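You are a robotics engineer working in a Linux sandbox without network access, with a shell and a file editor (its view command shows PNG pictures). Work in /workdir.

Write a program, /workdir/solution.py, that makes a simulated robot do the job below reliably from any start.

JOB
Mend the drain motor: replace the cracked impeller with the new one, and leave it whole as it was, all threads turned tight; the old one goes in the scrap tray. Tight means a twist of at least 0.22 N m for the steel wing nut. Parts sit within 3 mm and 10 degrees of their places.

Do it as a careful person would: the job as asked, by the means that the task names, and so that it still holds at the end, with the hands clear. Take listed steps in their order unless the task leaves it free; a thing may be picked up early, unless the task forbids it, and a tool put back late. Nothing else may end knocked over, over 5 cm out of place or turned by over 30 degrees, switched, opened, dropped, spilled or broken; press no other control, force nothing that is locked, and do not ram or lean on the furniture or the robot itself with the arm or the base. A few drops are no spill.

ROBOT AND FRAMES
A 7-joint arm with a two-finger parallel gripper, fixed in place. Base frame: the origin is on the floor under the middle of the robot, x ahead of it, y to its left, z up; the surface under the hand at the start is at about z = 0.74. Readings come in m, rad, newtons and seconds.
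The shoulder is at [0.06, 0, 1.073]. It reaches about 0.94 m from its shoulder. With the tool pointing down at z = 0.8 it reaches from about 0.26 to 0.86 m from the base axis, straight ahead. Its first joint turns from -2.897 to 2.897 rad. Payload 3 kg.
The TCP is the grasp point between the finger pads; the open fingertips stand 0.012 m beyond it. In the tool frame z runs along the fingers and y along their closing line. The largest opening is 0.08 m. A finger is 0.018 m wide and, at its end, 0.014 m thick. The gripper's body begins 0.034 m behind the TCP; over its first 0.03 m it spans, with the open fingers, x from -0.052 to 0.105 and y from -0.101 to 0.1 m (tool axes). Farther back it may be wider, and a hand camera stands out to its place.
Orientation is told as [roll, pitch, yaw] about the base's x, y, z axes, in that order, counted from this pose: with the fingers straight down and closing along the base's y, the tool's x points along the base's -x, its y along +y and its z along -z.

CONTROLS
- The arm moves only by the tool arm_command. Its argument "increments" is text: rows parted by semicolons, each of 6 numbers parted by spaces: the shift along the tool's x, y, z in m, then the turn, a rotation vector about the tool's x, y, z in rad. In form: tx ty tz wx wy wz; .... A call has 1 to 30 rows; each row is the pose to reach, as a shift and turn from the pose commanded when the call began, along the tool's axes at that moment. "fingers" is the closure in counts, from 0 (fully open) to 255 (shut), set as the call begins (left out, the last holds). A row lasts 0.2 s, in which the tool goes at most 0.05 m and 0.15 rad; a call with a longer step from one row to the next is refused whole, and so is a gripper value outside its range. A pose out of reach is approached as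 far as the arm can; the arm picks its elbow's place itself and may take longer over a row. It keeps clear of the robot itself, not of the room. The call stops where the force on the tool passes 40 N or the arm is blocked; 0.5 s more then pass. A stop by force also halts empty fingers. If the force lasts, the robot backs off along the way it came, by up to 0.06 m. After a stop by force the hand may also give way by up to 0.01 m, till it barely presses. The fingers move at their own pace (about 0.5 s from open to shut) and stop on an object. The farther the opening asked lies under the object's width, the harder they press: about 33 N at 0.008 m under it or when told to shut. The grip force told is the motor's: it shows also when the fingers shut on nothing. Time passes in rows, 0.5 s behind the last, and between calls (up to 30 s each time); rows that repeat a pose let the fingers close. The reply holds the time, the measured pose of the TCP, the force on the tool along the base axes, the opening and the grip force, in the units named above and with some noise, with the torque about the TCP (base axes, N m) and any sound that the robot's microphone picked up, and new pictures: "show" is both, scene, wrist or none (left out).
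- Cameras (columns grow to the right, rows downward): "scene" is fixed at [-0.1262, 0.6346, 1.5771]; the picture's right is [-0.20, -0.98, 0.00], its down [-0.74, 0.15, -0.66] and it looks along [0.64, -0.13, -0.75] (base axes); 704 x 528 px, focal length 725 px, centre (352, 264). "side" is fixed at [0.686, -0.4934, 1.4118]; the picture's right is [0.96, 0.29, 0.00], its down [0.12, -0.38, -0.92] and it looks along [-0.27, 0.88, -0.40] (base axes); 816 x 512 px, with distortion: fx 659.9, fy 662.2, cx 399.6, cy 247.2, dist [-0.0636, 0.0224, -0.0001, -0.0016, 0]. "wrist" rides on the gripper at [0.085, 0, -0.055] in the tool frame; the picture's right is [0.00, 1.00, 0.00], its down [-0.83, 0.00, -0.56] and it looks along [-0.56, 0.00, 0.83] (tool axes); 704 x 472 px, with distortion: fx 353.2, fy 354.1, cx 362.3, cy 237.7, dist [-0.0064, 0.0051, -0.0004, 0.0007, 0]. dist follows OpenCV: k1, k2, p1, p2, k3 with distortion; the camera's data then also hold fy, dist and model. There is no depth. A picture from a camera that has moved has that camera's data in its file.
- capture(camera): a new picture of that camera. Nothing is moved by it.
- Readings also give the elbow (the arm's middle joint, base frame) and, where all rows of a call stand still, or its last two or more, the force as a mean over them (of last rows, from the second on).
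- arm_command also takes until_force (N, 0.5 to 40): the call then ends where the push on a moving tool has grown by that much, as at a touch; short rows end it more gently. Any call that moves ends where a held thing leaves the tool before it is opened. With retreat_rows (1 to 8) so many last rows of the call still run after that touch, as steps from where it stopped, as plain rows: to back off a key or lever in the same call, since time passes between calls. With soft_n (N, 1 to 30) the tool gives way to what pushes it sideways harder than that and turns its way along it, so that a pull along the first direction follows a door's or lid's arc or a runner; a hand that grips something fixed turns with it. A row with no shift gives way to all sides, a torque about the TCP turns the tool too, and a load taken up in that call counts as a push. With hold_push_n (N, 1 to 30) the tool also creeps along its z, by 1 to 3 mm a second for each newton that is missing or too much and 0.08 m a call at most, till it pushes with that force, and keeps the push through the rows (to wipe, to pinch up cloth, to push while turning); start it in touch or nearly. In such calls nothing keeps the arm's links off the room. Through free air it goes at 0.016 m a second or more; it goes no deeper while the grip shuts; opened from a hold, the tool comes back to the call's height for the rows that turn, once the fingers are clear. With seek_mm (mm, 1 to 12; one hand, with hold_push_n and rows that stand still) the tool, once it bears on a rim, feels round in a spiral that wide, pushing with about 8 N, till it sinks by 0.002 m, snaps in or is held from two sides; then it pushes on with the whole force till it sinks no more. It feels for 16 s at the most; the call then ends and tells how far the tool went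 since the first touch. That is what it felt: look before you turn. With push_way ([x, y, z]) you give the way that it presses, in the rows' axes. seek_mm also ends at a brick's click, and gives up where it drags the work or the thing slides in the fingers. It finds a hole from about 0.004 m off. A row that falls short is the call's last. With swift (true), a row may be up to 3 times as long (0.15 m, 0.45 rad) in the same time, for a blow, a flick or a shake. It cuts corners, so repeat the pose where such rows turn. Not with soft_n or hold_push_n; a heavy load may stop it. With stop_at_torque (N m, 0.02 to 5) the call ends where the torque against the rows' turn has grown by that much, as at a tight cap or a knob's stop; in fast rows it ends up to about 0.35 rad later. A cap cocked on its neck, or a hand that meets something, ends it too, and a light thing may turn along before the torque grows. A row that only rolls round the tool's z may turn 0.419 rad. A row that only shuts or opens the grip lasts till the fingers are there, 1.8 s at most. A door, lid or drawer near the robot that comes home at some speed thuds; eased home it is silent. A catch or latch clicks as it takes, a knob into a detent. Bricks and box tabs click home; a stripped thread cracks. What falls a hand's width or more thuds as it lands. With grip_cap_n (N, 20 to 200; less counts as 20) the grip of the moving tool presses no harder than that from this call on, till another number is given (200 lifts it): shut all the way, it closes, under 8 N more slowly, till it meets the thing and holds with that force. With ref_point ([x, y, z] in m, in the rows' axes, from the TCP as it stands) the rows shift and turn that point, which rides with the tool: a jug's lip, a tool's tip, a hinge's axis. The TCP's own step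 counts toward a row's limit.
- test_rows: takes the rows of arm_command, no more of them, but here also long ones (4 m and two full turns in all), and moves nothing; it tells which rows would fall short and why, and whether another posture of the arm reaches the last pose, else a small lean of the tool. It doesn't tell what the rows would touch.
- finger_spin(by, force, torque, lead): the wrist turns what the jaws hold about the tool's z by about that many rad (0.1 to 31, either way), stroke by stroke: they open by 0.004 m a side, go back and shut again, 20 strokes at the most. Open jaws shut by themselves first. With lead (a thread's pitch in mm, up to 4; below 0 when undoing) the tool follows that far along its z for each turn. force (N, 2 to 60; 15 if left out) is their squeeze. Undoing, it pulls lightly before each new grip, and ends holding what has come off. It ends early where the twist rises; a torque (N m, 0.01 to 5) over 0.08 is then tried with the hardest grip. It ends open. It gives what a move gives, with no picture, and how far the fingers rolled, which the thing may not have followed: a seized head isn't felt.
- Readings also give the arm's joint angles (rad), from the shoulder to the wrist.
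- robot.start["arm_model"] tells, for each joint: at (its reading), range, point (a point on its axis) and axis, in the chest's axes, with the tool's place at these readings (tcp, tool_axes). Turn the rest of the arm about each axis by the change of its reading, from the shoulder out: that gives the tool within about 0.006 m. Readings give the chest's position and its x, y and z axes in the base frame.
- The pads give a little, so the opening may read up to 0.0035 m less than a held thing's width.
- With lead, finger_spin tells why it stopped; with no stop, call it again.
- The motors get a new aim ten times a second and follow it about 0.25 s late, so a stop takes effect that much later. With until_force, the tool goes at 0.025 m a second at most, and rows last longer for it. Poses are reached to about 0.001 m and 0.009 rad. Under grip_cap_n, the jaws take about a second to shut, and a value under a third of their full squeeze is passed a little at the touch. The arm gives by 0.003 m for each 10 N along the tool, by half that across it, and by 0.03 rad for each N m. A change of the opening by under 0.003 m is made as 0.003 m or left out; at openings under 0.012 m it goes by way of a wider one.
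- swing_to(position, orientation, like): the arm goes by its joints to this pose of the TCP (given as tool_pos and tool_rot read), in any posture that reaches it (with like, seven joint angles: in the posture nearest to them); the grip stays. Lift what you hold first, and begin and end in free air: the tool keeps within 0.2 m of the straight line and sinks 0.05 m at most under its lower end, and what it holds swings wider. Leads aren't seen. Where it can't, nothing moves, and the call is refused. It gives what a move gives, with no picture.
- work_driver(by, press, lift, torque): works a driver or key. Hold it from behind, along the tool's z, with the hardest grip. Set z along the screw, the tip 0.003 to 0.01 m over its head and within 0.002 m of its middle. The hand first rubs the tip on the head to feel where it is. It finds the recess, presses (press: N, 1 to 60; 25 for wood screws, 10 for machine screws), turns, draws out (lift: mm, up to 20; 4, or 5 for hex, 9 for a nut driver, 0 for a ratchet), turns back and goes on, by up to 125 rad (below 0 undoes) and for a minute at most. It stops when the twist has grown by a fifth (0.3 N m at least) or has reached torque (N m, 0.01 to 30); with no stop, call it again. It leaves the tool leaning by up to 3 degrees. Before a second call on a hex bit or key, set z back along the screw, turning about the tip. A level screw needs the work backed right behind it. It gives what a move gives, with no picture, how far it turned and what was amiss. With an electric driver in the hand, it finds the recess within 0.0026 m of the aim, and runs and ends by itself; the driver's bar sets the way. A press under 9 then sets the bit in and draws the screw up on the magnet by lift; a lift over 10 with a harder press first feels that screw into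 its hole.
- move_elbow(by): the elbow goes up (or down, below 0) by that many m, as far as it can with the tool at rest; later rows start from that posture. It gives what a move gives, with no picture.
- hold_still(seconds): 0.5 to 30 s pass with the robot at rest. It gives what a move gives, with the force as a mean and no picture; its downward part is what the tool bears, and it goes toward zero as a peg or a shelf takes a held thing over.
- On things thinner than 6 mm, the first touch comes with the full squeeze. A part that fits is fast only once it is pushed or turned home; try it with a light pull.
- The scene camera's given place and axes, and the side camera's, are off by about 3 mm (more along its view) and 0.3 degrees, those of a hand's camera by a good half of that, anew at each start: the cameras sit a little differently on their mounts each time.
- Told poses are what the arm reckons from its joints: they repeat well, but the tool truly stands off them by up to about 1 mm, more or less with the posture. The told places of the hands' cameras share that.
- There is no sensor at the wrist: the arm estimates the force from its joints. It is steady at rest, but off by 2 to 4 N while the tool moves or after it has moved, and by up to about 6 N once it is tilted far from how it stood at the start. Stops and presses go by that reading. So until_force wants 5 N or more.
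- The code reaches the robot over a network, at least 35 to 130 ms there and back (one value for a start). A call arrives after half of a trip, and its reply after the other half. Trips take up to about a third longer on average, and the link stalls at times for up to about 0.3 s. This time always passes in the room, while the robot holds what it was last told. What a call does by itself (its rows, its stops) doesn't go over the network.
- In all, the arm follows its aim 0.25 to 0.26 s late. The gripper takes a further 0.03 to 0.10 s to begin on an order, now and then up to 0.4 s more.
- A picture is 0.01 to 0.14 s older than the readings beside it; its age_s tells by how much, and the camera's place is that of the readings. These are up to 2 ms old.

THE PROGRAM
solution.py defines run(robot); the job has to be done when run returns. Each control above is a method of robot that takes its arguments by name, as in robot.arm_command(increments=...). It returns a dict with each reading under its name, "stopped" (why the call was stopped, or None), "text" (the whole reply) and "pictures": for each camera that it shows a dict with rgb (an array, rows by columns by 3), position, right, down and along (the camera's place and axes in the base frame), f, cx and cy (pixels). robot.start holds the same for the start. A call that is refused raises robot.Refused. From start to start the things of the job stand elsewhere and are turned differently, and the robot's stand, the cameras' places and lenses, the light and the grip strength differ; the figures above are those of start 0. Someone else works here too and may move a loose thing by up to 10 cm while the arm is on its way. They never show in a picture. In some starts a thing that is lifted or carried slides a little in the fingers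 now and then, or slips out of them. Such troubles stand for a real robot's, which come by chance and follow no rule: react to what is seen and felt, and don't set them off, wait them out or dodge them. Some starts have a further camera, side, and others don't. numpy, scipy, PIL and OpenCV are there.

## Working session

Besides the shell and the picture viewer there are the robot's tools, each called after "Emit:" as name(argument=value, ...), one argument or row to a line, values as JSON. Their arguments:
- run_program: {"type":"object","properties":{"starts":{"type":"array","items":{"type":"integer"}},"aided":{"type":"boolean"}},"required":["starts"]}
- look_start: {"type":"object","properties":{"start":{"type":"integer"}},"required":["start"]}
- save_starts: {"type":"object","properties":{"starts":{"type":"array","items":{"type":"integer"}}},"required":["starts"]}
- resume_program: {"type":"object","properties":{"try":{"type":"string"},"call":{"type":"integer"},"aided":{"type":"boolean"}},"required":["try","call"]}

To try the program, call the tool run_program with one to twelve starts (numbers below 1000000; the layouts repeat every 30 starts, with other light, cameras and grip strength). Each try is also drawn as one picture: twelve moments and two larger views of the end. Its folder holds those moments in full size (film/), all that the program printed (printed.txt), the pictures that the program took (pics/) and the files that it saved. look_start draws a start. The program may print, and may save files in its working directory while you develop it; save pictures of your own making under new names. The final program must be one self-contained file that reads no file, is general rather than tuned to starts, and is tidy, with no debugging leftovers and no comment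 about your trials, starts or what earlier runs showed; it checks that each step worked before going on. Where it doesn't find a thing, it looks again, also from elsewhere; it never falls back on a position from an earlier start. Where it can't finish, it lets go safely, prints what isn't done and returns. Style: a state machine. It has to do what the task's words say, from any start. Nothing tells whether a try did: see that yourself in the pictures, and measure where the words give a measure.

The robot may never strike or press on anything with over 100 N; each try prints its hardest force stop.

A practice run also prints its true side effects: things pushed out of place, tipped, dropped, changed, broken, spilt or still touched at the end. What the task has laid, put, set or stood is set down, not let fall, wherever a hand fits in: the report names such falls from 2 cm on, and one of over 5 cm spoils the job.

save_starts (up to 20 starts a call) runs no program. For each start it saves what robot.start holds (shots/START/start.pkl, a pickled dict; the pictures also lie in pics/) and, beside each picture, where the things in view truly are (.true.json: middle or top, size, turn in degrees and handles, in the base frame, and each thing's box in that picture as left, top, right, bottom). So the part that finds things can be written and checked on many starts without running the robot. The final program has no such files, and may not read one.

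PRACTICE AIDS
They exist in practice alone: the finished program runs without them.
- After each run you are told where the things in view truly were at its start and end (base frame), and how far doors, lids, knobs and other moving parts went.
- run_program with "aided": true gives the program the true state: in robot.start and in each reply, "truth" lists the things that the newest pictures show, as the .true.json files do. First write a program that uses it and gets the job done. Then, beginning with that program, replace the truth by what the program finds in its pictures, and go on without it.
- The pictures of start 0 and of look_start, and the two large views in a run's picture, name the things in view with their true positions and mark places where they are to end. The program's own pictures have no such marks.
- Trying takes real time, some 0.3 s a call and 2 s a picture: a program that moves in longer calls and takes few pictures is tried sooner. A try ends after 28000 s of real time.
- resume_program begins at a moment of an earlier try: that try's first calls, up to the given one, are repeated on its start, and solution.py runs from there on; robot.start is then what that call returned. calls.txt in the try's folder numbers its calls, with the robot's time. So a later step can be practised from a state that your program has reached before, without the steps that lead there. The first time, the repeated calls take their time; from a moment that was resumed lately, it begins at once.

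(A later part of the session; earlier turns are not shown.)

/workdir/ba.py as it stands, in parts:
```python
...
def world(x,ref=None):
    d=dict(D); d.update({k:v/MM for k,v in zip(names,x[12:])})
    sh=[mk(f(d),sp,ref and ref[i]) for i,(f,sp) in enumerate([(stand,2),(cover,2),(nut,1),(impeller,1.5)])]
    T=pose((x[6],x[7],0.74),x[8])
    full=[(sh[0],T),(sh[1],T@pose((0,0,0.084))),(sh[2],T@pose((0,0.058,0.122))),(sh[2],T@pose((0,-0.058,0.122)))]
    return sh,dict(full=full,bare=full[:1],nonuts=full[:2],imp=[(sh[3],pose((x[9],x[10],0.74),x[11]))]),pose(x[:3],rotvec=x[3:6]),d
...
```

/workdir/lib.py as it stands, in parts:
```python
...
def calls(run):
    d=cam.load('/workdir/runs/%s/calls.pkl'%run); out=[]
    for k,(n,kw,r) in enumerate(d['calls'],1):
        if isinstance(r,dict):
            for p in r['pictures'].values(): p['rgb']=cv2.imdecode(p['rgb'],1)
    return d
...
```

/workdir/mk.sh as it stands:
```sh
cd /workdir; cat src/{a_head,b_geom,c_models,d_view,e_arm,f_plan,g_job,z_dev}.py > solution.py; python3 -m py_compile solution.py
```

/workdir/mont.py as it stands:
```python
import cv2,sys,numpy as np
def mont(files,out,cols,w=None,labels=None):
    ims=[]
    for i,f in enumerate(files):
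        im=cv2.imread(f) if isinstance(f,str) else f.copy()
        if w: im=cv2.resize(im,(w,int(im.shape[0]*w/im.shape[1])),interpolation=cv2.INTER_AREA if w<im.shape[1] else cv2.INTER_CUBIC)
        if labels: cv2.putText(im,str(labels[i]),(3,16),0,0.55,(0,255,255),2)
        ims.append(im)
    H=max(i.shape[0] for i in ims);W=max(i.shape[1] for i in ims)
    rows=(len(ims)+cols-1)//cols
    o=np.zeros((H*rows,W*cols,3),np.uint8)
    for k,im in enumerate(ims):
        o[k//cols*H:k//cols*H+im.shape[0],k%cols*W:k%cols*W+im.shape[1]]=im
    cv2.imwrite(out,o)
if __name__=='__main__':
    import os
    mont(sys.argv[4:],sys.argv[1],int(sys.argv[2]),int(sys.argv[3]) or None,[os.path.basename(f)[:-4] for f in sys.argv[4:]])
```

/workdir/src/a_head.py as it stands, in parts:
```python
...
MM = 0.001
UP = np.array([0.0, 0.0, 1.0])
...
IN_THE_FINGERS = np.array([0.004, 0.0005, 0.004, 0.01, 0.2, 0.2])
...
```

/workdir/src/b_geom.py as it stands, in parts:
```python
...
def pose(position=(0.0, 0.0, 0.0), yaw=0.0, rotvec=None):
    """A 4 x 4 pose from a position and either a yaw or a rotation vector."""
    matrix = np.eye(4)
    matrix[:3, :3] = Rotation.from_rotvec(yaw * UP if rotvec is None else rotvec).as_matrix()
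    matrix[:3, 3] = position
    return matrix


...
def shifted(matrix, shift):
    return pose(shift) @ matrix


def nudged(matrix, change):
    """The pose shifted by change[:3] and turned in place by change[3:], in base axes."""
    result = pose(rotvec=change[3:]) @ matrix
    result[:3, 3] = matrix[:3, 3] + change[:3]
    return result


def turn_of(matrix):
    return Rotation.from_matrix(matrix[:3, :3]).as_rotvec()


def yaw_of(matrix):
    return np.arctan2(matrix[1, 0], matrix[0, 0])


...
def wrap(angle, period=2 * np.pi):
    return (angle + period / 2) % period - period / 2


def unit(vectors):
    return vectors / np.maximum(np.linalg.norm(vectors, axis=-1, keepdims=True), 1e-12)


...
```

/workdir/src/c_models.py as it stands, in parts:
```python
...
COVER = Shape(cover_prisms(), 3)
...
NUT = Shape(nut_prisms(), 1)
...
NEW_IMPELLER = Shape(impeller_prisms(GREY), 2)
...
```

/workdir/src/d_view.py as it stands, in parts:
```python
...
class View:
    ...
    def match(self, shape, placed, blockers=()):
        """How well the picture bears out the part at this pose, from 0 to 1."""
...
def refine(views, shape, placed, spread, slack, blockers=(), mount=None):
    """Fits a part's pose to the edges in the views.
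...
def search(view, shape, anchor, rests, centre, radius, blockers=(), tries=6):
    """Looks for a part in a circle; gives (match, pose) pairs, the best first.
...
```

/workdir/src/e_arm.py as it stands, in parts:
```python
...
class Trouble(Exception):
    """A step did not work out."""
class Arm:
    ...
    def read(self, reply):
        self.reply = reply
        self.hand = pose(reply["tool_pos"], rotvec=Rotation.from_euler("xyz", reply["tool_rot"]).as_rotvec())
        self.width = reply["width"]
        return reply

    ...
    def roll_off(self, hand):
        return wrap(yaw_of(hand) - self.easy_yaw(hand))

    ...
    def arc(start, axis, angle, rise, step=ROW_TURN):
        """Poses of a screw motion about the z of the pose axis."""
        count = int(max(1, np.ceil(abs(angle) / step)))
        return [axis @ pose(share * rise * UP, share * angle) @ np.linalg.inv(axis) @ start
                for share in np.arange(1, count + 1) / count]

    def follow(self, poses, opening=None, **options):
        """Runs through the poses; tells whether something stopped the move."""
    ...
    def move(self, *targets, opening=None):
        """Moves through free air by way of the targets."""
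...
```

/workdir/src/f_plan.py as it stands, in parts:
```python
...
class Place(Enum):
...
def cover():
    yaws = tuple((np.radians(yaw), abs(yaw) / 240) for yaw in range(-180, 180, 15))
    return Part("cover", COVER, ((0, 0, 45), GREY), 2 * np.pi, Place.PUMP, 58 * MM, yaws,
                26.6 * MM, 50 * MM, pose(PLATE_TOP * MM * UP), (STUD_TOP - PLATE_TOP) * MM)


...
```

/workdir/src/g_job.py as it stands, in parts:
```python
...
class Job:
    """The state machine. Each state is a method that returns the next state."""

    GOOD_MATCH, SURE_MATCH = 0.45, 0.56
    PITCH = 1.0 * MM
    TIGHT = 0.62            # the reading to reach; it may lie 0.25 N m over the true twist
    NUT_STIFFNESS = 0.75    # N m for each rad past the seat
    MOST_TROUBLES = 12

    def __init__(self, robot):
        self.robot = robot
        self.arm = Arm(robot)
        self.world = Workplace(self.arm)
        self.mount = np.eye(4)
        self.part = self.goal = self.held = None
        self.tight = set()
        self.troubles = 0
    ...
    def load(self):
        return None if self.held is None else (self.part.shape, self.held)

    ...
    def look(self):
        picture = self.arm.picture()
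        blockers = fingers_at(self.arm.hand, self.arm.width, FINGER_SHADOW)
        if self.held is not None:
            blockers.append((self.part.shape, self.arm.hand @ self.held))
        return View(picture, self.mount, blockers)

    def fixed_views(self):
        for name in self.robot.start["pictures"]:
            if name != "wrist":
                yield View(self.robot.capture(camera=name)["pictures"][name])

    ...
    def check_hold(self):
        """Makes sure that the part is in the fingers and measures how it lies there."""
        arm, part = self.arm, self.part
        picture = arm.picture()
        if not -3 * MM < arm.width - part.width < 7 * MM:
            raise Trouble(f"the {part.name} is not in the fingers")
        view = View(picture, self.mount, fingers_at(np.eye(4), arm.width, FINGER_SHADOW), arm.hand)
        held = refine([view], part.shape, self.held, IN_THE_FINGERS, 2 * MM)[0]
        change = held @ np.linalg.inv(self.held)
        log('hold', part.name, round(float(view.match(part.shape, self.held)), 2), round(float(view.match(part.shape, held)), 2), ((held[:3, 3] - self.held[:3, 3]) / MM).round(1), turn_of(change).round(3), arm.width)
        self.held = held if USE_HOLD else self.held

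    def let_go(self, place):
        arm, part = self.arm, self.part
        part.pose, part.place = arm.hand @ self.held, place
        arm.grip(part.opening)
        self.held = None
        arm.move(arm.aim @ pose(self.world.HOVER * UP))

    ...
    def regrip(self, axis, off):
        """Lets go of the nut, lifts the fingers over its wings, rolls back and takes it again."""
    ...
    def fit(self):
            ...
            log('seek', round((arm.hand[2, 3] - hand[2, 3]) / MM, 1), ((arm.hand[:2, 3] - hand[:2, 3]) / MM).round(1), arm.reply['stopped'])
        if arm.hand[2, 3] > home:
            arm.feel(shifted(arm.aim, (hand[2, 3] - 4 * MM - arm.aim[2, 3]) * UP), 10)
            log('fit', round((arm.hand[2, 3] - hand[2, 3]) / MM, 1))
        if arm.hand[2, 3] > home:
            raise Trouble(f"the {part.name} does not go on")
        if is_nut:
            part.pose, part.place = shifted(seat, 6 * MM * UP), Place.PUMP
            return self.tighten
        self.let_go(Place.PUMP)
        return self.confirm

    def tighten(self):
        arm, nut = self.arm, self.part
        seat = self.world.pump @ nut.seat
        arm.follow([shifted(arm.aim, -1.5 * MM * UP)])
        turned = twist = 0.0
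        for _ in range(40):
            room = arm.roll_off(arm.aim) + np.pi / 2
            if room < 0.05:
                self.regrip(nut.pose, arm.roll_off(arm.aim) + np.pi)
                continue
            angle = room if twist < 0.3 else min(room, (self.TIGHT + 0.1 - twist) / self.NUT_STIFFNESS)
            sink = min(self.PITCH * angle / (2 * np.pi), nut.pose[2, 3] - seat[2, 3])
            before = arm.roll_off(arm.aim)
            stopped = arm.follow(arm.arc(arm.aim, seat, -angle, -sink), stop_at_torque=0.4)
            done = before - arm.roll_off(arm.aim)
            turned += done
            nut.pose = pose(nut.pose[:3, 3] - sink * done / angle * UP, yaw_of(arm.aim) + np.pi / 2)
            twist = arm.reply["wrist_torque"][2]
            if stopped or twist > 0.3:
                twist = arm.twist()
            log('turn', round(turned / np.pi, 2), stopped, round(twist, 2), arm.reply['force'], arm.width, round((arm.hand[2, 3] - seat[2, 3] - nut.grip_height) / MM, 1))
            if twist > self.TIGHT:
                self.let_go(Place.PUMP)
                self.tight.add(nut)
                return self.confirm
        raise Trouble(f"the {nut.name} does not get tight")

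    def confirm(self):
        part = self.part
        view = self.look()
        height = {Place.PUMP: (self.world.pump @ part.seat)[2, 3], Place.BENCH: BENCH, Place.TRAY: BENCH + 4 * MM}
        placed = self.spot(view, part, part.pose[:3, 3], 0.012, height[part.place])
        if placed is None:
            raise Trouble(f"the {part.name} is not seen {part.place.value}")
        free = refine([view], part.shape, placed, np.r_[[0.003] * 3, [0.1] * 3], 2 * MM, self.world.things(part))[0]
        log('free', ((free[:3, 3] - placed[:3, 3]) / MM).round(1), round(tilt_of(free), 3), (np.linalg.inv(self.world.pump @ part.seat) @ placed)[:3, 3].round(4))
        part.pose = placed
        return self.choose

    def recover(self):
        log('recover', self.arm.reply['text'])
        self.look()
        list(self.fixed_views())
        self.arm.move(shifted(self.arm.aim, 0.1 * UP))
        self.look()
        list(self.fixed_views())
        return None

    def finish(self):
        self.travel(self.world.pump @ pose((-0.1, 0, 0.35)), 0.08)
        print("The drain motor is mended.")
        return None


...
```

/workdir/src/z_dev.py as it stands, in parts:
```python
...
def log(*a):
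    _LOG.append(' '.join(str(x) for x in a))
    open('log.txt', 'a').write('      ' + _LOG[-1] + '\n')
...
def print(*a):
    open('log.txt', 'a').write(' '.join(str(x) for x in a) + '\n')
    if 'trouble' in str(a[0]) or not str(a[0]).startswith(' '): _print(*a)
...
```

```bash
cd /workdir && python3 - <<'EOF'
p='src/g_job.py'; s=open(p).read()
a=s.index("        held = refine([view], part.shape, self.held, IN_THE_FINGERS, 2 * MM)[0]")
b=s.index("    def let_go")
s=s[:a]+'''        down = arm.hand[2, :3] * -MM
        fits = [refine([view], part.shape, shifted(self.held, slide * down), IN_THE_FINGERS, 2 * MM)[0]
                for slide in (0, 2, 4, 6, 9)]
        held = max(fits, key=lambda placed: view.match(part.shape, placed))
        change = np.r_[held[:3, 3] - self.held[:3, 3], turn_of(held @ np.linalg.inv(self.held))]
        log('hold', part.name, round(float(view.match(part.shape, self.held)), 2), round(float(view.match(part.shape, held)), 2), (change[:3] / MM).round(1), change[3:].round(3), arm.width)
        slid = np.abs(change) > self.HOLD_NOISE
        self.held = nudged(self.held, change * slid)
        if slid.any():
            log('SLID')
        return slid.any()

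'''+s[b:]
s=s.replace("    MOST_TROUBLES = 12\n","    HOLD_NOISE = np.array([1.6 * MM, 1.6 * MM, 1.6 * MM, 0.12, 0.12, 0.12])\n    MOST_TROUBLES = 12\n")
a=s.index("    def tighten(self):")
b=s.index("    def confirm")
s=s[:a]+'''    def turn_nut(self, angle, **options):
        """Turns the held nut on by this much at most; gives how far it went and whether it was stopped."""
        arm, nut = self.arm, self.part
        seat = self.world.pump @ nut.seat
        if arm.roll_off(arm.aim) < 0.1 - np.pi / 2:
            self.regrip(nut.pose, arm.roll_off(arm.aim) + np.pi)
        before = arm.roll_off(arm.aim)
        angle = min(angle, before + np.pi / 2)
        sink = min(self.PITCH * angle / (2 * np.pi), nut.pose[2, 3] - seat[2, 3])
        stopped = arm.follow(arm.arc(arm.aim, seat, -angle, -sink), **options)
        done = before - arm.roll_off(arm.aim)
        nut.pose = pose(nut.pose[:3, 3] - sink * done / angle * UP, yaw_of(arm.aim) + np.pi / 2)
        self.turned += done
        log('turn', round(self.turned / np.pi, 2), stopped, arm.reply['wrist_torque'][2], arm.reply['force'], arm.width, round((arm.hand[2, 3] - seat[2, 3] - nut.grip_height) / MM, 1))
        return stopped

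    def run_down(self):
        """Spins the nut down its stud till it meets the cover."""
        while self.turned < self.MOST_TURNING:
            if self.turn_nut(np.pi, stop_at_torque=0.4):
                return self.tighten
        raise Trouble(f"the {self.part.name} does not get tight")

    def tighten(self):
        """Turns the nut on in small steps, and reads the twist while the hand holds still."""
        for _ in range(16):
            self.turn_nut(0.15)
            twist = self.arm.twist()
            log('twist', round(twist, 2))
            if twist > self.TIGHT:
                self.let_go(Place.PUMP)
                self.tight.add(self.part)
                return self.confirm
        return self.run_down

'''+s[b:]
s=s.replace("""            return self.tighten
        self.let_go(Place.PUMP)""","""            arm.follow([shifted(arm.aim, -1.5 * MM * UP)])
            self.turned = 0.0
            return self.run_down
        self.let_go(Place.PUMP)""")
s=s.replace("    NUT_STIFFNESS = 0.75    # N m for each rad past the seat\n","    MOST_TURNING = 18 * np.pi\n")
a=s.index("        log('recover', self.arm.reply['text'])")
b=s.index("    def finish")
s=s[:a]+'''        log('recover', self.arm.reply['tool_pos'], self.arm.width)
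        self.look()
        if self.arm.width < 0.005:
            self.arm.move(shifted(self.arm.aim, 0.1 * UP))
            self.look()
            self.arm.move(self.world.pump @ pose((-0.17, 0, 0.41)), opening=0.08)
            self.look()
        list(self.fixed_views())
        return None

'''+s[b:]
open(p,'w').write(s)
EOF
bash mk.sh; cat > sumr.py <<'EOF'
import sys,glob,re
pat=sys.argv[2] if len(sys.argv)>2 else 'trouble|SLID|heard|mended|not done|hunt'
for d in sorted(glob.glob('runs/%s_start*'%sys.argv[1]),key=lambda d:int(d.split('start')[1])):
    print('==',d[5:]); st=''; prev=''
    try: L=open(d+'/log.txt').read().split('\n')
    except OSError: continue
    for l in L:
        if re.match(r' *\d+\.\d s ',l): st=l.strip()
        elif re.search(pat,l) and ' pic ' not in l and 'map_bench' not in st: print('  ',st,'|',(prev if 'SLID' in l else l).strip()[:150])
        prev=l
EOF
```

```text
(no output)
```

Emit:
run_program(
  starts=[0,1,2,5,6,7,8,9,10,11,12,13],
  aided=true,
)

```text
start 0: the program ran to its end; ended at 778 s after 405 calls; force stops 0; side effects: none; picture: runs/016_start0/film.png
truly, at the start (base frame, m): new impeller middle [0.476, 0.635, 0.754], turned 53.0 degrees; impeller cover middle [0.356, 0.575, 0.859], turned -45.0 degrees; steel wing nut middle [0.327, 0.628, 0.872], turned -45.0 degrees; steel wing nut middle [0.409, 0.546, 0.872], turned -45.0 degrees; scrap tray top [0.541, 0.474, 0.744], turned 82.0 degrees
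truly, at the end (base frame, m): new impeller middle [0.368, 0.587, 0.84], turned 45.0 degrees; impeller cover middle [0.355, 0.576, 0.859], turned -45.0 degrees; steel wing nut middle [0.327, 0.628, 0.872], turned 115.0 degrees; steel wing nut middle [0.409, 0.546, 0.872], turned -40.0 degrees; cracked impeller middle [0.541, 0.475, 0.758], turned -68.0 degrees; scrap tray top [0.541, 0.474, 0.744], turned 82.0 degrees; scrap tray middle [0.541, 0.474, 0.754], turned 82.0 degrees; drain motor leaflet middle [0.538, 0.777, 0.873], turned -44.0 degrees
The drain motor is mended.
real 1016 cpu 28

start 1: the program ran to its end; ended at 761 s after 376 calls; force stops 0; side effects: none; picture: runs/016_start1/film.png
truly, at the start (base frame, m): new impeller middle [0.46, 0.402, 0.754], turned 177.0 degrees; impeller cover middle [0.25, 0.469, 0.859], turned -45.0 degrees; steel wing nut middle [0.221, 0.522, 0.872], turned -45.0 degrees; steel wing nut middle [0.303, 0.44, 0.872], turned -45.0 degrees; scrap tray top [0.378, 0.315, 0.744], turned -45.0 degrees; feed board middle [0.523, 0.163, 0.746], turned 45.0 degrees; feed board middle [0.576, 0.11, 0.746], turned 45.0 degrees; scrap tray middle [0.378, 0.315, 0.754], turned -45.0 degrees; pressure bar middle [0.622, 0.064, 0.747], turned 45.0 degrees; wringer leaflet middle [0.816, 0.3, 0.873], turned -45.0 degrees
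truly, at the end (base frame, m): new impeller middle [0.261, 0.481, 0.84], turned -135.0 degrees; impeller cover middle [0.25, 0.47, 0.859], turned -45.0 degrees; steel wing nut middle [0.221, 0.522, 0.872], turned -49.0 degrees; steel wing nut middle [0.303, 0.44, 0.872], turned 156.0 degrees; cracked impeller middle [0.379, 0.315, 0.758], turned -60.0 degrees; scrap tray top [0.378, 0.315, 0.744], turned -45.0 degrees; scrap tray middle [0.378, 0.315, 0.754], turned -45.0 degrees; drain motor leaflet middle [0.449, 0.661, 0.873], turned -47.0 degrees
The drain motor is mended.
real 961 cpu 24

start 2: the program ran to its end; ended at 743 s after 376 calls; force stops 0; side effects: none; picture: runs/016_start2/film.png
truly, at the start (base frame, m): new impeller middle [0.379, 0.508, 0.754], turned 31.0 degrees; impeller cover middle [0.179, 0.611, 0.859], turned -45.0 degrees; steel wing nut middle [0.15, 0.663, 0.872], turned -45.0 degrees; steel wing nut middle [0.232, 0.581, 0.872], turned -45.0 degrees; scrap tray top [0.28, 0.454, 0.744], turned -35.0 degrees
truly, at the end (base frame, m): new impeller middle [0.19, 0.622, 0.84], turned 45.0 degrees; impeller cover middle [0.179, 0.611, 0.859], turned -45.0 degrees; steel wing nut middle [0.15, 0.663, 0.872], turned 159.0 degrees; steel wing nut middle [0.232, 0.581, 0.872], turned 175.0 degrees; cracked impeller middle [0.282, 0.454, 0.758], turned -65.0 degrees; scrap tray top [0.28, 0.454, 0.744], turned -35.0 degrees; scrap tray middle [0.28, 0.454, 0.754], turned -35.0 degrees; drain motor leaflet middle [0.395, 0.757, 0.873], turned -54.0 degrees
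The drain motor is mended.
real 968 cpu 22

start 5: the program ran to its end; ended at 774 s after 386 calls; force stops 0; side effects: none; picture: runs/016_start5/film.png
truly, at the start (base frame, m): new impeller middle [0.61, 0.359, 0.754], turned 74.0 degrees; impeller cover middle [0.286, 0.505, 0.859], turned -45.0 degrees; steel wing nut middle [0.256, 0.557, 0.872], turned -45.0 degrees; steel wing nut middle [0.338, 0.475, 0.872], turned -45.0 degrees; scrap tray top [0.46, 0.317, 0.744], turned 147.0 degrees
truly, at the end (base frame, m): new impeller middle [0.297, 0.516, 0.84], turned 135.0 degrees; impeller cover middle [0.286, 0.504, 0.859], turned -45.0 degrees; steel wing nut middle [0.256, 0.557, 0.872], turned -53.0 degrees; steel wing nut middle [0.338, 0.475, 0.872], turned 135.0 degrees; cracked impeller middle [0.463, 0.317, 0.758], turned -79.0 degrees; scrap tray top [0.46, 0.317, 0.744], turned 147.0 degrees; drain motor leaflet middle [0.409, 0.669, 0.873], turned -48.0 degrees; scrap tray middle [0.46, 0.317, 0.754], turned 147.0 degrees
The drain motor is mended.
real 1043 cpu 22

start 6: the program ran to its end; ended at 354 s after 208 calls; force stops 0; side effects: none; picture: runs/016_start6/film.png
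truly, at the start (base frame, m): new impeller middle [0.574, 0.484, 0.754], turned 93.0 degrees; impeller cover middle [0.286, 0.646, 0.859], turned -45.0 degrees; steel wing nut middle [0.256, 0.699, 0.872], turned -45.0 degrees; steel wing nut middle [0.338, 0.617, 0.872], turned -45.0 degrees; scrap tray top [0.386, 0.526, 0.744], turned -31.0 degrees
truly, at the end (base frame, m): new impeller middle [0.557, 0.548, 0.754], turned 99.0 degrees; impeller cover middle [0.031, 0.662, 0.775], turned -45.0 degrees; steel wing nut middle [0.178, 0.538, 0.75], turned 43.0 degrees; steel wing nut middle [0.253, 0.492, 0.75], turned 46.0 degrees; cracked impeller middle [0.387, 0.527, 0.758], turned -31.0 degrees; scrap tray top [0.386, 0.526, 0.744], turned -31.0 degrees
          trouble: the fingers missed the new impeller
real 373 cpu 18

start 7: the program ran to its end; ended at 814 s after 408 calls; force stops 0; side effects: none; picture: runs/016_start7/film.png
truly, at the start (base frame, m): new impeller middle [0.422, 0.53, 0.754], turned -177.0 degrees; impeller cover middle [0.286, 0.646, 0.859], turned -45.0 degrees; steel wing nut middle [0.256, 0.699, 0.872], turned -45.0 degrees; steel wing nut middle [0.338, 0.617, 0.872], turned -45.0 degrees; scrap tray top [0.491, 0.455, 0.744], turned -131.0 degrees; feed board middle [0.612, 0.286, 0.746], turned 45.0 degrees; pressure bar middle [0.658, 0.24, 0.747], turned 45.0 degrees; feed board middle [0.559, 0.339, 0.746], turned 45.0 degrees; top bridge middle [0.717, 0.181, 0.75], turned 45.0 degrees; scrap tray middle [0.491, 0.455, 0.754], turned -131.0 degrees
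truly, at the end (base frame, m): new impeller middle [0.297, 0.658, 0.84], turned -135.0 degrees; impeller cover middle [0.286, 0.646, 0.859], turned -46.0 degrees; steel wing nut middle [0.256, 0.699, 0.872], turned 123.0 degrees; steel wing nut middle [0.338, 0.617, 0.872], turned 143.0 degrees; cracked impeller middle [0.492, 0.454, 0.758], turned -71.0 degrees; scrap tray top [0.491, 0.455, 0.744], turned -131.0 degrees; drain motor leaflet middle [0.519, 0.781, 0.873], turned -45.0 degrees
The drain motor is mended.
real 1072 cpu 25

start 8: the program ran to its end; ended at 330 s after 189 calls; force stops 0; side effects: pump impeller worn is still touched; picture: runs/016_start8/film.png
truly, at the start (base frame, m): new impeller middle [0.241, 0.635, 0.754], turned 90.0 degrees; impeller cover middle [0.25, 0.469, 0.859], turned -45.0 degrees; steel wing nut middle [0.221, 0.522, 0.872], turned -45.0 degrees; steel wing nut middle [0.303, 0.44, 0.872], turned -45.0 degrees; scrap tray top [0.43, 0.413, 0.744], turned 179.0 degrees
truly, at the end (base frame, m): new impeller middle [0.241, 0.635, 0.754], turned 90.0 degrees; impeller cover middle [0.325, 0.305, 0.775], turned -45.0 degrees; steel wing nut middle [0.142, 0.601, 0.75], turned -15.0 degrees; steel wing nut middle [0.142, 0.361, 0.75], turned 15.0 degrees; cracked impeller middle [0.261, 0.481, 0.866], turned -45.0 degrees; scrap tray top [0.43, 0.413, 0.744], turned 179.0 degrees; scrap tray middle [0.43, 0.413, 0.754], turned 179.0 degrees; drain motor leaflet middle [0.464, 0.652, 0.873], turned -45.0 degrees; feed board middle [0.523, 0.163, 0.746], turned 45.0 degrees
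          trouble: the hand has no room at the scrap tray
real 365 cpu 17

start 9: the program ran to its end; ended at 153 s after 86 calls; force stops 0; side effects: none; picture: runs/016_start9/film.png
truly, at the start (base frame, m): new impeller middle [0.68, 0.44, 0.754], turned -150.0 degrees; impeller cover middle [0.356, 0.575, 0.859], turned -45.0 degrees; steel wing nut middle [0.327, 0.628, 0.872], turned -45.0 degrees; steel wing nut middle [0.409, 0.546, 0.872], turned -45.0 degrees; scrap tray top [0.54, 0.534, 0.744], turned -54.0 degrees
truly, at the end (base frame, m): new impeller middle [0.68, 0.44, 0.754], turned -150.0 degrees; impeller cover middle [0.356, 0.575, 0.859], turned -45.0 degrees; steel wing nut middle [0.327, 0.628, 0.878], turned 21.0 degrees; steel wing nut middle [0.409, 0.546, 0.872], turned -45.0 degrees; scrap tray top [0.54, 0.534, 0.744], turned -54.0 degrees
          trouble: the left wing nut is not in the fingers
real 198 cpu 11

start 10: the program ran to its end; ended at 354 s after 207 calls; force stops 0; side effects: none; picture: runs/016_start10/film.png
truly, at the start (base frame, m): new impeller middle [0.405, 0.356, 0.754], turned -20.0 degrees; impeller cover middle [0.179, 0.54, 0.859], turned -45.0 degrees; steel wing nut middle [0.15, 0.593, 0.872], turned -45.0 degrees; steel wing nut middle [0.232, 0.511, 0.872], turned -45.0 degrees; scrap tray top [0.274, 0.438, 0.744], turned -134.0 degrees; feed board middle [0.453, 0.233, 0.746], turned 45.0 degrees; feed board middle [0.506, 0.18, 0.746], turned 45.0 degrees; pressure bar middle [0.552, 0.134, 0.747], turned 45.0 degrees; top bridge middle [0.611, 0.075, 0.75], turned 45.0 degrees; wringer leaflet middle [0.745, 0.37, 0.873], turned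 -45.0 degrees
truly, at the end (base frame, m): new impeller middle [0.464, 0.343, 0.754], turned -24.0 degrees; impeller cover middle [-0.075, 0.555, 0.775], turned -45.0 degrees; steel wing nut middle [0.071, 0.43, 0.75], turned 15.0 degrees; steel wing nut middle [0.071, 0.671, 0.75], turned -15.0 degrees; cracked impeller middle [0.272, 0.439, 0.758], turned -14.0 degrees; scrap tray top [0.274, 0.438, 0.744], turned -134.0 degrees
          trouble: the fingers missed the new impeller
real 395 cpu 18

start 11: the program ran to its end; ended at 747 s after 391 calls; force stops 0; side effects: none; picture: runs/016_start11/film.png
truly, at the start (base frame, m): new impeller middle [0.501, 0.524, 0.754], turned -5.0 degrees; impeller cover middle [0.215, 0.646, 0.859], turned -45.0 degrees; steel wing nut middle [0.185, 0.699, 0.872], turned -45.0 degrees; steel wing nut middle [0.267, 0.617, 0.872], turned -45.0 degrees; scrap tray top [0.331, 0.508, 0.744], turned -62.0 degrees; scrap tray middle [0.331, 0.508, 0.754], turned -62.0 degrees; feed board middle [0.488, 0.339, 0.746], turned 45.0 degrees; drain motor leaflet middle [0.394, 0.804, 0.873], turned -44.0 degrees
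truly, at the end (base frame, m): new impeller middle [0.226, 0.658, 0.84], turned 45.0 degrees; impeller cover middle [0.215, 0.647, 0.859], turned -45.0 degrees; steel wing nut middle [0.185, 0.699, 0.872], turned 130.0 degrees; steel wing nut middle [0.267, 0.617, 0.872], turned 159.0 degrees; cracked impeller middle [0.332, 0.508, 0.758], turned -62.0 degrees; scrap tray top [0.331, 0.508, 0.744], turned -62.0 degrees; scrap tray middle [0.331, 0.508, 0.754], turned -62.0 degrees; drain motor leaflet middle [0.394, 0.804, 0.873], turned -44.0 degrees
The drain motor is mended.
real 938 cpu 27

start 12: the program ran to its end; ended at 353 s after 208 calls; force stops 0; side effects: none; picture: runs/016_start12/film.png
truly, at the start (base frame, m): new impeller middle [0.478, 0.555, 0.754], turned -69.0 degrees; impeller cover middle [0.25, 0.611, 0.859], turned -45.0 degrees; steel wing nut middle [0.221, 0.663, 0.872], turned -45.0 degrees; steel wing nut middle [0.303, 0.581, 0.872], turned -45.0 degrees; scrap tray top [0.359, 0.466, 0.744], turned -99.0 degrees; feed board middle [0.523, 0.304, 0.746], turned 45.0 degrees; scrap tray middle [0.359, 0.466, 0.754], turned -99.0 degrees
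truly, at the end (base frame, m): new impeller middle [0.546, 0.541, 0.754], turned -80.0 degrees; impeller cover middle [0.07, 0.672, 0.775], turned -45.0 degrees; steel wing nut middle [0.141, 0.502, 0.75], turned 15.0 degrees; steel wing nut middle [0.216, 0.457, 0.75], turned 45.0 degrees; cracked impeller middle [0.36, 0.466, 0.758], turned -54.0 degrees; scrap tray top [0.359, 0.466, 0.744], turned -99.0 degrees
          trouble: the fingers missed the new impeller
real 402 cpu 18

start 13: the program ran to its end; ended at 747 s after 385 calls; force stops 0; side effects: none; picture: runs/016_start13/film.png
truly, at the start (base frame, m): new impeller middle [0.383, 0.569, 0.754], turned -137.0 degrees; impeller cover middle [0.144, 0.646, 0.859], turned -45.0 degrees; steel wing nut middle [0.115, 0.699, 0.872], turned -45.0 degrees; steel wing nut middle [0.197, 0.617, 0.872], turned -45.0 degrees; scrap tray top [0.247, 0.489, 0.744], turned 61.0 degrees; scrap tray middle [0.247, 0.489, 0.754], turned 61.0 degrees; feed board middle [0.417, 0.339, 0.746], turned 45.0 degrees
truly, at the end (base frame, m): new impeller middle [0.156, 0.658, 0.84], turned -135.0 degrees; impeller cover middle [0.144, 0.646, 0.859], turned -45.0 degrees; steel wing nut middle [0.115, 0.699, 0.872], turned 133.0 degrees; steel wing nut middle [0.197, 0.617, 0.872], turned 170.0 degrees; cracked impeller middle [0.25, 0.49, 0.758], turned -59.0 degrees; scrap tray top [0.247, 0.489, 0.744], turned 61.0 degrees; scrap tray middle [0.247, 0.489, 0.754], turned 61.0 degrees; drain motor leaflet middle [0.269, 0.855, 0.873], turned -45.0 degrees
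The drain motor is mended.
real 950 cpu 23
```

```bash
cd /workdir && python3 sumr.py 016; for s in 0 1 2 5 7 11 13; do grep -v pic runs/016_start$s/log.txt | awk '/run_down|tighten/{printf "\n%s %s: ", $3, $4} /turn .* True/{printf "stop@%s ", $2} /twist/{printf "%s ", $2}'; done
```

```text
== 016_start0
   774.3 s  finish | The drain motor is mended.
== 016_start1
   756.8 s  finish | The drain motor is mended.
== 016_start2
   738.3 s  finish | The drain motor is mended.
== 016_start5
   143.3 s  lift left wing nut | hold left wing nut 0.49 0.73 [-0.6  0.  -1.6] [-0.    -0.003 -0.006] 0.0132
   275.8 s  park right wing nut | hold right wing nut 0.43 0.68 [ 0.8  0.4 -1.6] [ 0.    -0.013 -0.013] 0.0132
   769.1 s  finish | The drain motor is mended.
== 016_start6
   336.7 s  grasp new impeller | trouble: the fingers missed the new impeller
== 016_start7
   363.6 s  fit new impeller | hold new impeller 0.41 0.72 [-0.8  0.4 -4.1] [-0.003 -0.072 -0.001] 0.0149
   433.6 s  fit left wing nut | hold left wing nut 0.45 0.77 [1.4 0.1 1.8] [-0.003 -0.01   0.021] 0.0132
   809.3 s  finish | The drain motor is mended.
== 016_start8
   276.6 s  park right wing nut | hold right wing nut 0.49 0.72 [-0.7 -0.2 -2.6] [-0.001 -0.017  0.015] 0.013
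   328.7 s  scrap cracked impeller | trouble: the hand has no room at the scrap tray
== 016_start9
   141.4 s  lift left wing nut | trouble: the left wing nut is not in the fingers
   143.8 s  recover left wing nut | #83 heard: thud
== 016_start10
   337.6 s  grasp new impeller | trouble: the fingers missed the new impeller
== 016_start11
   363.3 s  grasp cover | hunt cover 0.2 [0.7, 0.63, 0.43] [0.0298 0.6615 0.74  ] 42.6
   742.5 s  finish | The drain motor is mended.
== 016_start12
   336.4 s  grasp new impeller | trouble: the fingers missed the new impeller
== 016_start13
   741.7 s  finish | The drain motor is mended.

run_down left: stop@12.48 
tighten left: 0.48 0.52 0.55 0.76 
run_down right: stop@12.24 
tighten right: 0.31 0.34 0.5 0.57 0.79 
run_down left: stop@12.47 
tighten left: 0.54 0.55 0.66 
run_down right: stop@12.31 
tighten right: 0.46 0.68 
run_down left: stop@12.41 
tighten left: 0.34 0.66 
run_down right: stop@12.28 
tighten right: 0.47 0.7 
run_down left: stop@12.48 
tighten left: 0.54 0.48 0.64 
run_down right: stop@12.28 
tighten right: 0.44 0.56 0.46 0.5 0.72 
run_down left: stop@12.24 
tighten left: 0.05 -0.15 0.22 0.23 0.24 0.58 0.46 0.52 0.67 
run_down right: stop@12.22 
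tighten right: 0.08 0.32 0.36 0.46 0.62 0.68 
run_down left: stop@12.43 
tighten left: 0.34 0.32 0.6 0.51 0.66 
run_down right: stop@12.26 
tighten right: 0.35 0.4 0.32 0.66 
run_down left: stop@12.44 
tighten left: 0.32 0.51 0.53 0.48 0.8 
run_down right: stop@12.28 
tighten right: 0.34 0.46 0.66 
```

```bash
cd /workdir && cat > shc.py <<'EOF'
from lib import *
d=calls(sys.argv[1])
for k in range(int(sys.argv[2]),min(int(sys.argv[3]),len(d['calls']))+1):
    n,kw,r=d['calls'][k-1]
    if not isinstance(r,dict): print(k,n,r); continue
    print(k,n[:7],{a[:6]:(b if a!='increments' else len(b.split(';'))) for a,b in kw.items()},r.get('time_s'),r.get('tool_pos'),r.get('tool_rot'),r.get('force'),r.get('width'),(r.get('stopped') or '')[:50],
      [(t['name'][:9],t['centre'],t['yaw'],t['tilt']) for t in r.get('truth',[]) if len(sys.argv)>4 and t['name'].startswith(sys.argv[4]) and 'centre' in t] or '')
EOF
python3 shc.py 016_start9 76 84 steel; python3 shc.py 016_start6 195 203 new;  python3 shc.py 016_start10 194 202 new; python3 shc.py 016_start11 210 220 impel
```

```text
76 arm_com {'increm': 8} 140.5 [0.3268, 0.628, 0.8834] [0.0, 0.0, -2.758] [-0.6, -3.3, -0.6] 0.0133  [('steel win', [0.327, 0.628, 0.879], 22.0, 0), ('steel win', [0.409, 0.546, 0.872], -45.0, 0)]
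77 arm_com {'increm': 2} 141.4 [0.3268, 0.6281, 0.8863] [0.002, 0.002, -2.758] [-0.2, -2.4, -2.6] 0.0133  [('steel win', [0.327, 0.628, 0.882], 22.0, 0), ('steel win', [0.409, 0.546, 0.872], -45.0, 0)]
78 arm_com {'increm': 5, 'until_': 14} 143.0 [0.327, 0.628, 0.905] [0.002, 0.002, -2.758] [-1.4, -1.0, -1.7] 0.0025  [('steel win', [0.327, 0.628, 0.89], 22.0, 1), ('steel win', [0.409, 0.546, 0.872], -45.0, 0)]
79 arm_com {'increm': 1, 'show': 'wrist'} 143.8 [0.3269, 0.628, 0.9047] [0.002, 0.002, -2.758] [-1.4, -1.0, -1.5] 0.0025  [('steel win', [0.327, 0.628, 0.89], 22.0, 1), ('steel win', [0.409, 0.546, 0.872], -45.0, 0)]
80 arm_com {'increm': 1, 'show': 'wrist'} 144.6 [0.3269, 0.628, 0.9047] [0.002, 0.002, -2.758] [-1.4, -1.0, -1.6] 0.0025  [('steel win', [0.327, 0.628, 0.89], 22.0, 1), ('steel win', [0.409, 0.546, 0.872], -45.0, 0)]
81 arm_com {'increm': 4} 146.0 [0.3268, 0.6288, 1.0047] [0.002, 0.002, -2.758] [-1.7, -1.1, -0.6] 0.0025  [('steel win', [0.327, 0.629, 0.99], 22.0, 1), ('steel win', [0.409, 0.546, 0.872], -45.0, 0)]
82 arm_com {'increm': 1, 'show': 'wrist'} 146.8 [0.3268, 0.6287, 1.0044] [0.002, 0.002, -2.758] [-1.8, -1.1, -0.6] 0.0025  [('steel win', [0.327, 0.629, 0.99], 22.0, 1), ('steel win', [0.409, 0.546, 0.872], -45.0, 0)]
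83 arm_com {'increm': 23, 'finger': 0} 152.0 [0.2475, 0.467, 1.1502] [-0.002, 0.002, 0.787] [-0.2, -0.8, -1.1] 0.0799  [('steel win', [0.327, 0.628, 0.878], 21.0, 0), ('steel win', [0.409, 0.546, 0.872], -45.0, 0)]
84 arm_com {'increm': 1, 'show': 'wrist'} 152.7 [0.2475, 0.4671, 1.1501] [-0.002, 0.002, 0.789] [-0.3, -0.8, -1.1] 0.0799  [('steel win', [0.327, 0.628, 0.878], 21.0, 0), ('steel win', [0.409, 0.546, 0.872], -45.0, 0)]
195 arm_com {'increm': 1, 'show': 'wrist'} 336.7 [0.3864, 0.5267, 0.8624] [-0.004, 0.003, 1.033] [0.6, -0.3, -1.4] 0.0357  [('new impel', [0.574, 0.484, 0.754], 93.0, 0)]
196 arm_com {'increm': 11, 'finger': 140} 340.0 [0.5752, 0.4838, 0.8588] [-0.007, 0.0, 0.003] [1.7, -1.4, -1.0] 0.0357  [('new impel', [0.574, 0.484, 0.754], 93.0, 0)]
197 arm_com {'increm': 1, 'show': 'wrist'} 340.8 [0.5752, 0.4836, 0.8587] [-0.007, 0.0, 0.003] [1.6, -1.4, -1.0] 0.0357  [('new impel', [0.574, 0.484, 0.754], 93.0, 0)]
198 arm_com {'increm': 3} 342.4 [0.5738, 0.4839, 0.8036] [-0.002, 0.002, 0.037] [1.8, -0.6, 0.5] 0.0357  [('new impel', [0.557, 0.548, 0.754], 99.0, 0)]
199 arm_com {'increm': 9, 'until_': 8} 344.8 [0.5739, 0.4847, 0.7684] [-0.002, 0.002, 0.045] [0.8, -0.6, -1.5] 0.0357  [('new impel', [0.557, 0.548, 0.754], 99.0, 0)]
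200 arm_com {'increm': 2} 345.7 [0.5738, 0.4846, 0.7685] [-0.002, 0.002, 0.045] [0.8, -0.7, -1.6] 0.0357  [('new impel', [0.557, 0.548, 0.754], 99.0, 0)]
201 arm_com {'increm': 1, 'finger': 255} 346.7 [0.5738, 0.4846, 0.7685] [-0.002, 0.002, 0.045] [0.8, -0.7, -1.6] 0.0  [('new impel', [0.557, 0.548, 0.754], 99.0, 0)]
202 arm_com {'increm': 1, 'show': 'wrist'} 347.4 [0.5738, 0.4846, 0.7685] [-0.002, 0.002, 0.045] [0.8, -0.7, -1.7] 0.0  [('new impel', [0.557, 0.548, 0.754], 99.0, 0)]
203 arm_com {'increm': 4} 348.9 [0.5741, 0.4839, 0.8684] [0.002, -0.002, 0.045] [0.1, -0.3, -1.0] 0.0  [('new impel', [0.557, 0.548, 0.754], 99.0, 0)]
194 arm_com {'increm': 1, 'show': 'wrist'} 337.6 [0.2721, 0.4378, 0.862] [0.0, -0.002, 1.328] [-0.1, -1.2, -0.6] 0.0357  [('new impel', [0.405, 0.356, 0.754], -20.0, 0)]
195 arm_com {'increm': 7, 'finger': 140} 340.1 [0.4061, 0.3545, 0.859] [0.002, -0.002, 1.223] [0.8, -0.4, -0.4] 0.0357  [('new impel', [0.405, 0.356, 0.754], -20.0, 0)]
196 arm_com {'increm': 1, 'show': 'wrist'} 340.9 [0.406, 0.3545, 0.859] [0.002, -0.002, 1.223] [0.7, -0.4, -0.4] 0.0357  [('new impel', [0.405, 0.356, 0.754], -20.0, 0)]
197 arm_com {'increm': 3} 342.5 [0.4051, 0.3552, 0.8028] [-0.003, -0.002, 1.223] [0.4, -0.7, -0.2] 0.0357  [('new impel', [0.464, 0.343, 0.754], -24.0, 0)]
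198 arm_com {'increm': 9, 'until_': 8} 344.9 [0.4053, 0.3545, 0.7689] [-0.003, -0.002, 1.223] [-0.1, -1.0, 0.7] 0.0357  [('new impel', [0.464, 0.343, 0.754], -24.0, 0)]
199 arm_com {'increm': 2} 345.8 [0.4053, 0.3543, 0.769] [-0.003, -0.002, 1.222] [-0.2, -1.0, 0.6] 0.0357  [('new impel', [0.464, 0.343, 0.754], -24.0, 0)]
200 arm_com {'increm': 1, 'finger': 255} 346.8 [0.4053, 0.3543, 0.769] [-0.003, -0.002, 1.222] [-0.3, -0.9, 0.6] 0.0  [('new impel', [0.464, 0.343, 0.754], -24.0, 0)]
201 arm_com {'increm': 1, 'show': 'wrist'} 347.6 [0.4053, 0.3543, 0.769] [-0.003, -0.002, 1.222] [-0.2, -1.0, 0.6] 0.0  [('new impel', [0.464, 0.343, 0.754], -24.0, 0)]
202 arm_com {'increm': 4} 349.0 [0.4057, 0.3542, 0.8686] [-0.003, -0.002, 1.223] [-0.2, -0.8, -1.2] 0.0  [('new impel', [0.464, 0.343, 0.754], -24.0, 0)]
210 arm_com {'increm': 4} 362.5 [0.2265, 0.6577, 0.945] [-0.002, 0.0, 2.355] [1.7, -0.9, 0.5] 0.0357  [('impeller ', [-0.041, 0.662, 0.775], -45.0, 0)]
211 arm_com {'increm': 1, 'show': 'wrist'} 363.3 [0.2265, 0.6576, 0.9448] [-0.002, 0.0, 2.355] [1.8, -0.6, 0.5] 0.0357  [('impeller ', [-0.041, 0.662, 0.775], -45.0, 0)]
212 arm_com {'increm': 17, 'finger': 96} 367.8 [-0.03, 0.6728, 0.8888] [0.0, -0.002, 0.784] [0.9, -1.8, 1.5] 0.0496  [('impeller ', [-0.003, 0.654, 0.775], -45.0, 0)]
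213 arm_com {'increm': 1, 'show': 'wrist'} 368.5 [-0.0299, 0.6727, 0.8889] [0.0, -0.002, 0.784] [0.8, -1.8, 1.3] 0.0496  [('impeller ', [0.018, 0.65, 0.775], -47.0, 0)]
214 arm_com {'increm': 3, 'finger': 96} 373.3 [0.0299, 0.6615, 0.8881] [0.007, 0.002, 0.747] [0.5, -0.1, 0.5] 0.0496  [('impeller ', [0.018, 0.65, 0.775], -47.0, 0)]
215 arm_com {'increm': 1, 'show': 'wrist'} 374.1 [0.0296, 0.6615, 0.888] [0.005, 0.0, 0.747] [0.5, -0.1, 0.7] 0.0496  [('impeller ', [0.018, 0.65, 0.775], -47.0, 0)]
216 arm_com {'increm': 3} 375.8 [0.0291, 0.6611, 0.8328] [-0.002, 0.0, 0.742] [1.3, -0.3, 1.6] 0.0496  [('impeller ', [0.018, 0.65, 0.775], -47.0, 0)]
217 arm_com {'increm': 9, 'until_': 8} 378.2 [0.0291, 0.6617, 0.7983] [-0.002, 0.0, 0.742] [0.1, 0.7, 3.0] 0.0496  [('impeller ', [0.018, 0.65, 0.775], -47.0, 0)]
218 arm_com {'increm': 2} 379.2 [0.0293, 0.6618, 0.7985] [-0.002, 0.0, 0.742] [0.1, 0.7, 2.9] 0.0496  [('impeller ', [0.018, 0.65, 0.775], -47.0, 0)]
219 arm_com {'increm': 1, 'finger': 255} 380.1 [0.0293, 0.6617, 0.7984] [-0.002, 0.0, 0.74] [0.3, 0.8, 2.8] 0.0267  [('impeller ', [0.017, 0.651, 0.775], -47.0, 0)]
220 arm_com {'increm': 3, 'until_': 14} 381.3 [0.0295, 0.6614, 0.8079] [-0.002, 0.0, 0.74] [0.4, 0.3, 0.0] 0.0267  [('impeller ', [0.018, 0.651, 0.785], -47.0, 0)]
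```

```bash
cd /workdir && cat > t14.py <<'EOF'
from lib import *
from scipy.spatial import ConvexHull
for name,sh,coms in (('nut',NUT,[(0,0,7.5)]),('imp',NEW_IMPELLER,[(0,0,6),(0,0,8)]),('cover',COVER,[(-4,0,25),(-3,0,30)])):
  for com in coms:
    c=np.array(com)*MM; H=ConvexHull(sh.corners)
    rng=np.random.default_rng(0); D=unit(rng.normal(size=(600,3))); res={}
    for d in D:
        for st in (0.02,)*150+(0.005,)*60:
            p=sh.corners[np.argmax(sh.corners@d)]-c; g=p-(p@d)*d; d=unit(d-st*unit(g))
        t=np.degrees(np.arccos(-d[2])); a=abs(np.degrees(np.arctan2(d[1],d[0]))) if 3<t<177 else 0
        if name=='imp': a=abs(wrap(a,90))
        if name=='nut': a=abs(wrap(a,180))
        k=next((k for k in res if abs(k[0]-t)<4 and abs(k[1]-a)<6),(round(t),round(a))); res[k]=res.get(k,0)+1
    print(name,com,sorted(res.items(),key=lambda p:-p[1]))
d=cam.load('shots/0/start.pkl'); print(np.array(d['arm_model']['range']).round(2).tolist(), np.round(d['arm_model']['at'],2))
EOF
python3 t14.py; for f in runs/016_start*/log.txt; do grep spot $f; done | awk '{n=$2" "$3; for(i=1;i<=NF;i++) if($i ~ /^\[0\./){v=substr($i,2,4); w=$(i+1); break}; a[n]=a[n]" "v} END{for(k in a) print k":"a[k]}' | python3 -c "
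import sys,numpy as np
for l in sys.stdin:
    k,v=l.split(':'); v=np.sort([float(x.strip(',]')) for x in v.split()]); print(k,len(v),v[:6],np.median(v))"; grep grip runs/016_start0/log.txt
```

```text
nut (0, 0, 7.5) [((90, 9), 294), ((0, 0), 156), ((120, 0), 95), ((90, 15), 25), ((176, 2), 14), ((126, 0), 5), ((149, 0), 4), ((134, 0), 3), ((164, 0), 2), ((171, 2), 1), ((157, 0), 1)]
imp (0, 0, 6) [((123, 45), 245), ((0, 0), 245), ((144, 0), 65), ((91, 0), 25), ((180, 0), 19), ((91, 8), 1)]
imp (0, 0, 8) [((123, 45), 256), ((0, 0), 217), ((144, 0), 79), ((91, 0), 26), ((180, 0), 22)]
cover (-4, 0, 25) [((0, 0), 187), ((135, 140), 155), ((129, 32), 66), ((90, 28), 64), ((90, 130), 58), ((180, 0), 13), ((90, 6), 9), ((127, 17), 9), ((127, 6), 9), ((90, 17), 8), ((148, 73), 4), ((141, 155), 4), ((53, 137), 3), ((94, 132), 3), ((90, 180), 2), ((37, 140), 2), ((143, 170), 1), ((10, 152), 1), ((120, 137), 1), ((31, 142), 1)]
cover (-3, 0, 30) [((135, 140), 182), ((0, 0), 171), ((128, 30), 71), ((90, 28), 61), ((117, 136), 16), ((180, 0), 14), ((127, 138), 11), ((127, 6), 11), ((127, 17), 10), ((90, 17), 10), ((90, 6), 9), ((103, 133), 5), ((148, 73), 5), ((144, 172), 4), ((142, 164), 4), ((112, 135), 4), ((92, 131), 4), ((123, 138), 2), ((99, 132), 2), ((34, 142), 1), ((8, 152), 1), ((84, 132), 1), ((107, 134), 1)]
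[[-2.86, 2.86], [-1.73, 1.73], [-2.86, 2.86], [0.1, 3.04], [-2.86, 2.86], [-0.58, 3.12], [-3.65, 2.08]] [ 0.79 -0.49  0.02  2.4   0.01  1.23  0.8 ]
cover 0.012 37 [0.15 0.77 0.78 0.79 0.79 0.79] 0.82
new impeller 19 [0.75 0.77 0.78 0.79 0.81 0.81] 0.83
right wing 36 [0.53 0.55 0.57 0.58 0.61 0.64] 0.68
left wing 37 [0.48 0.48 0.51 0.54 0.54 0.54] 0.66
scrap tray 10 [0.71 0.76 0.76 0.77 0.79 0.79] 0.79
cracked impeller 21 [0.77 0.78 0.78 0.79 0.79 0.79] 0.8
      grip 14.8 True [90.  0.]
      grip 14.8 True [70.  0.]
      grip 14.8 True [90.  0.]
      grip 14.8 True [90.  0.]
      grip 19.8 True [0. 0.]
      grip 19.8 True [-0.  0.]
      grip 15.8 True [0. 0.]
      grip 15.8 True [-0.  0.]
      grip 9.0 False [-171.   15.]
      grip 8.9 False [-172.   15.]
      grip 16.2 True [-180.    0.]
      grip 16.8 True [-180.    0.]
      grip 24.0 True [-0.  0.]
      grip 24.0 True [-0.  0.]
      grip 30.0 True [-29.   0.]
      grip 30.0 True [-30.   0.]
      grip 21.2 True [90.  0.]
      grip 21.3 True [89.  0.]
```

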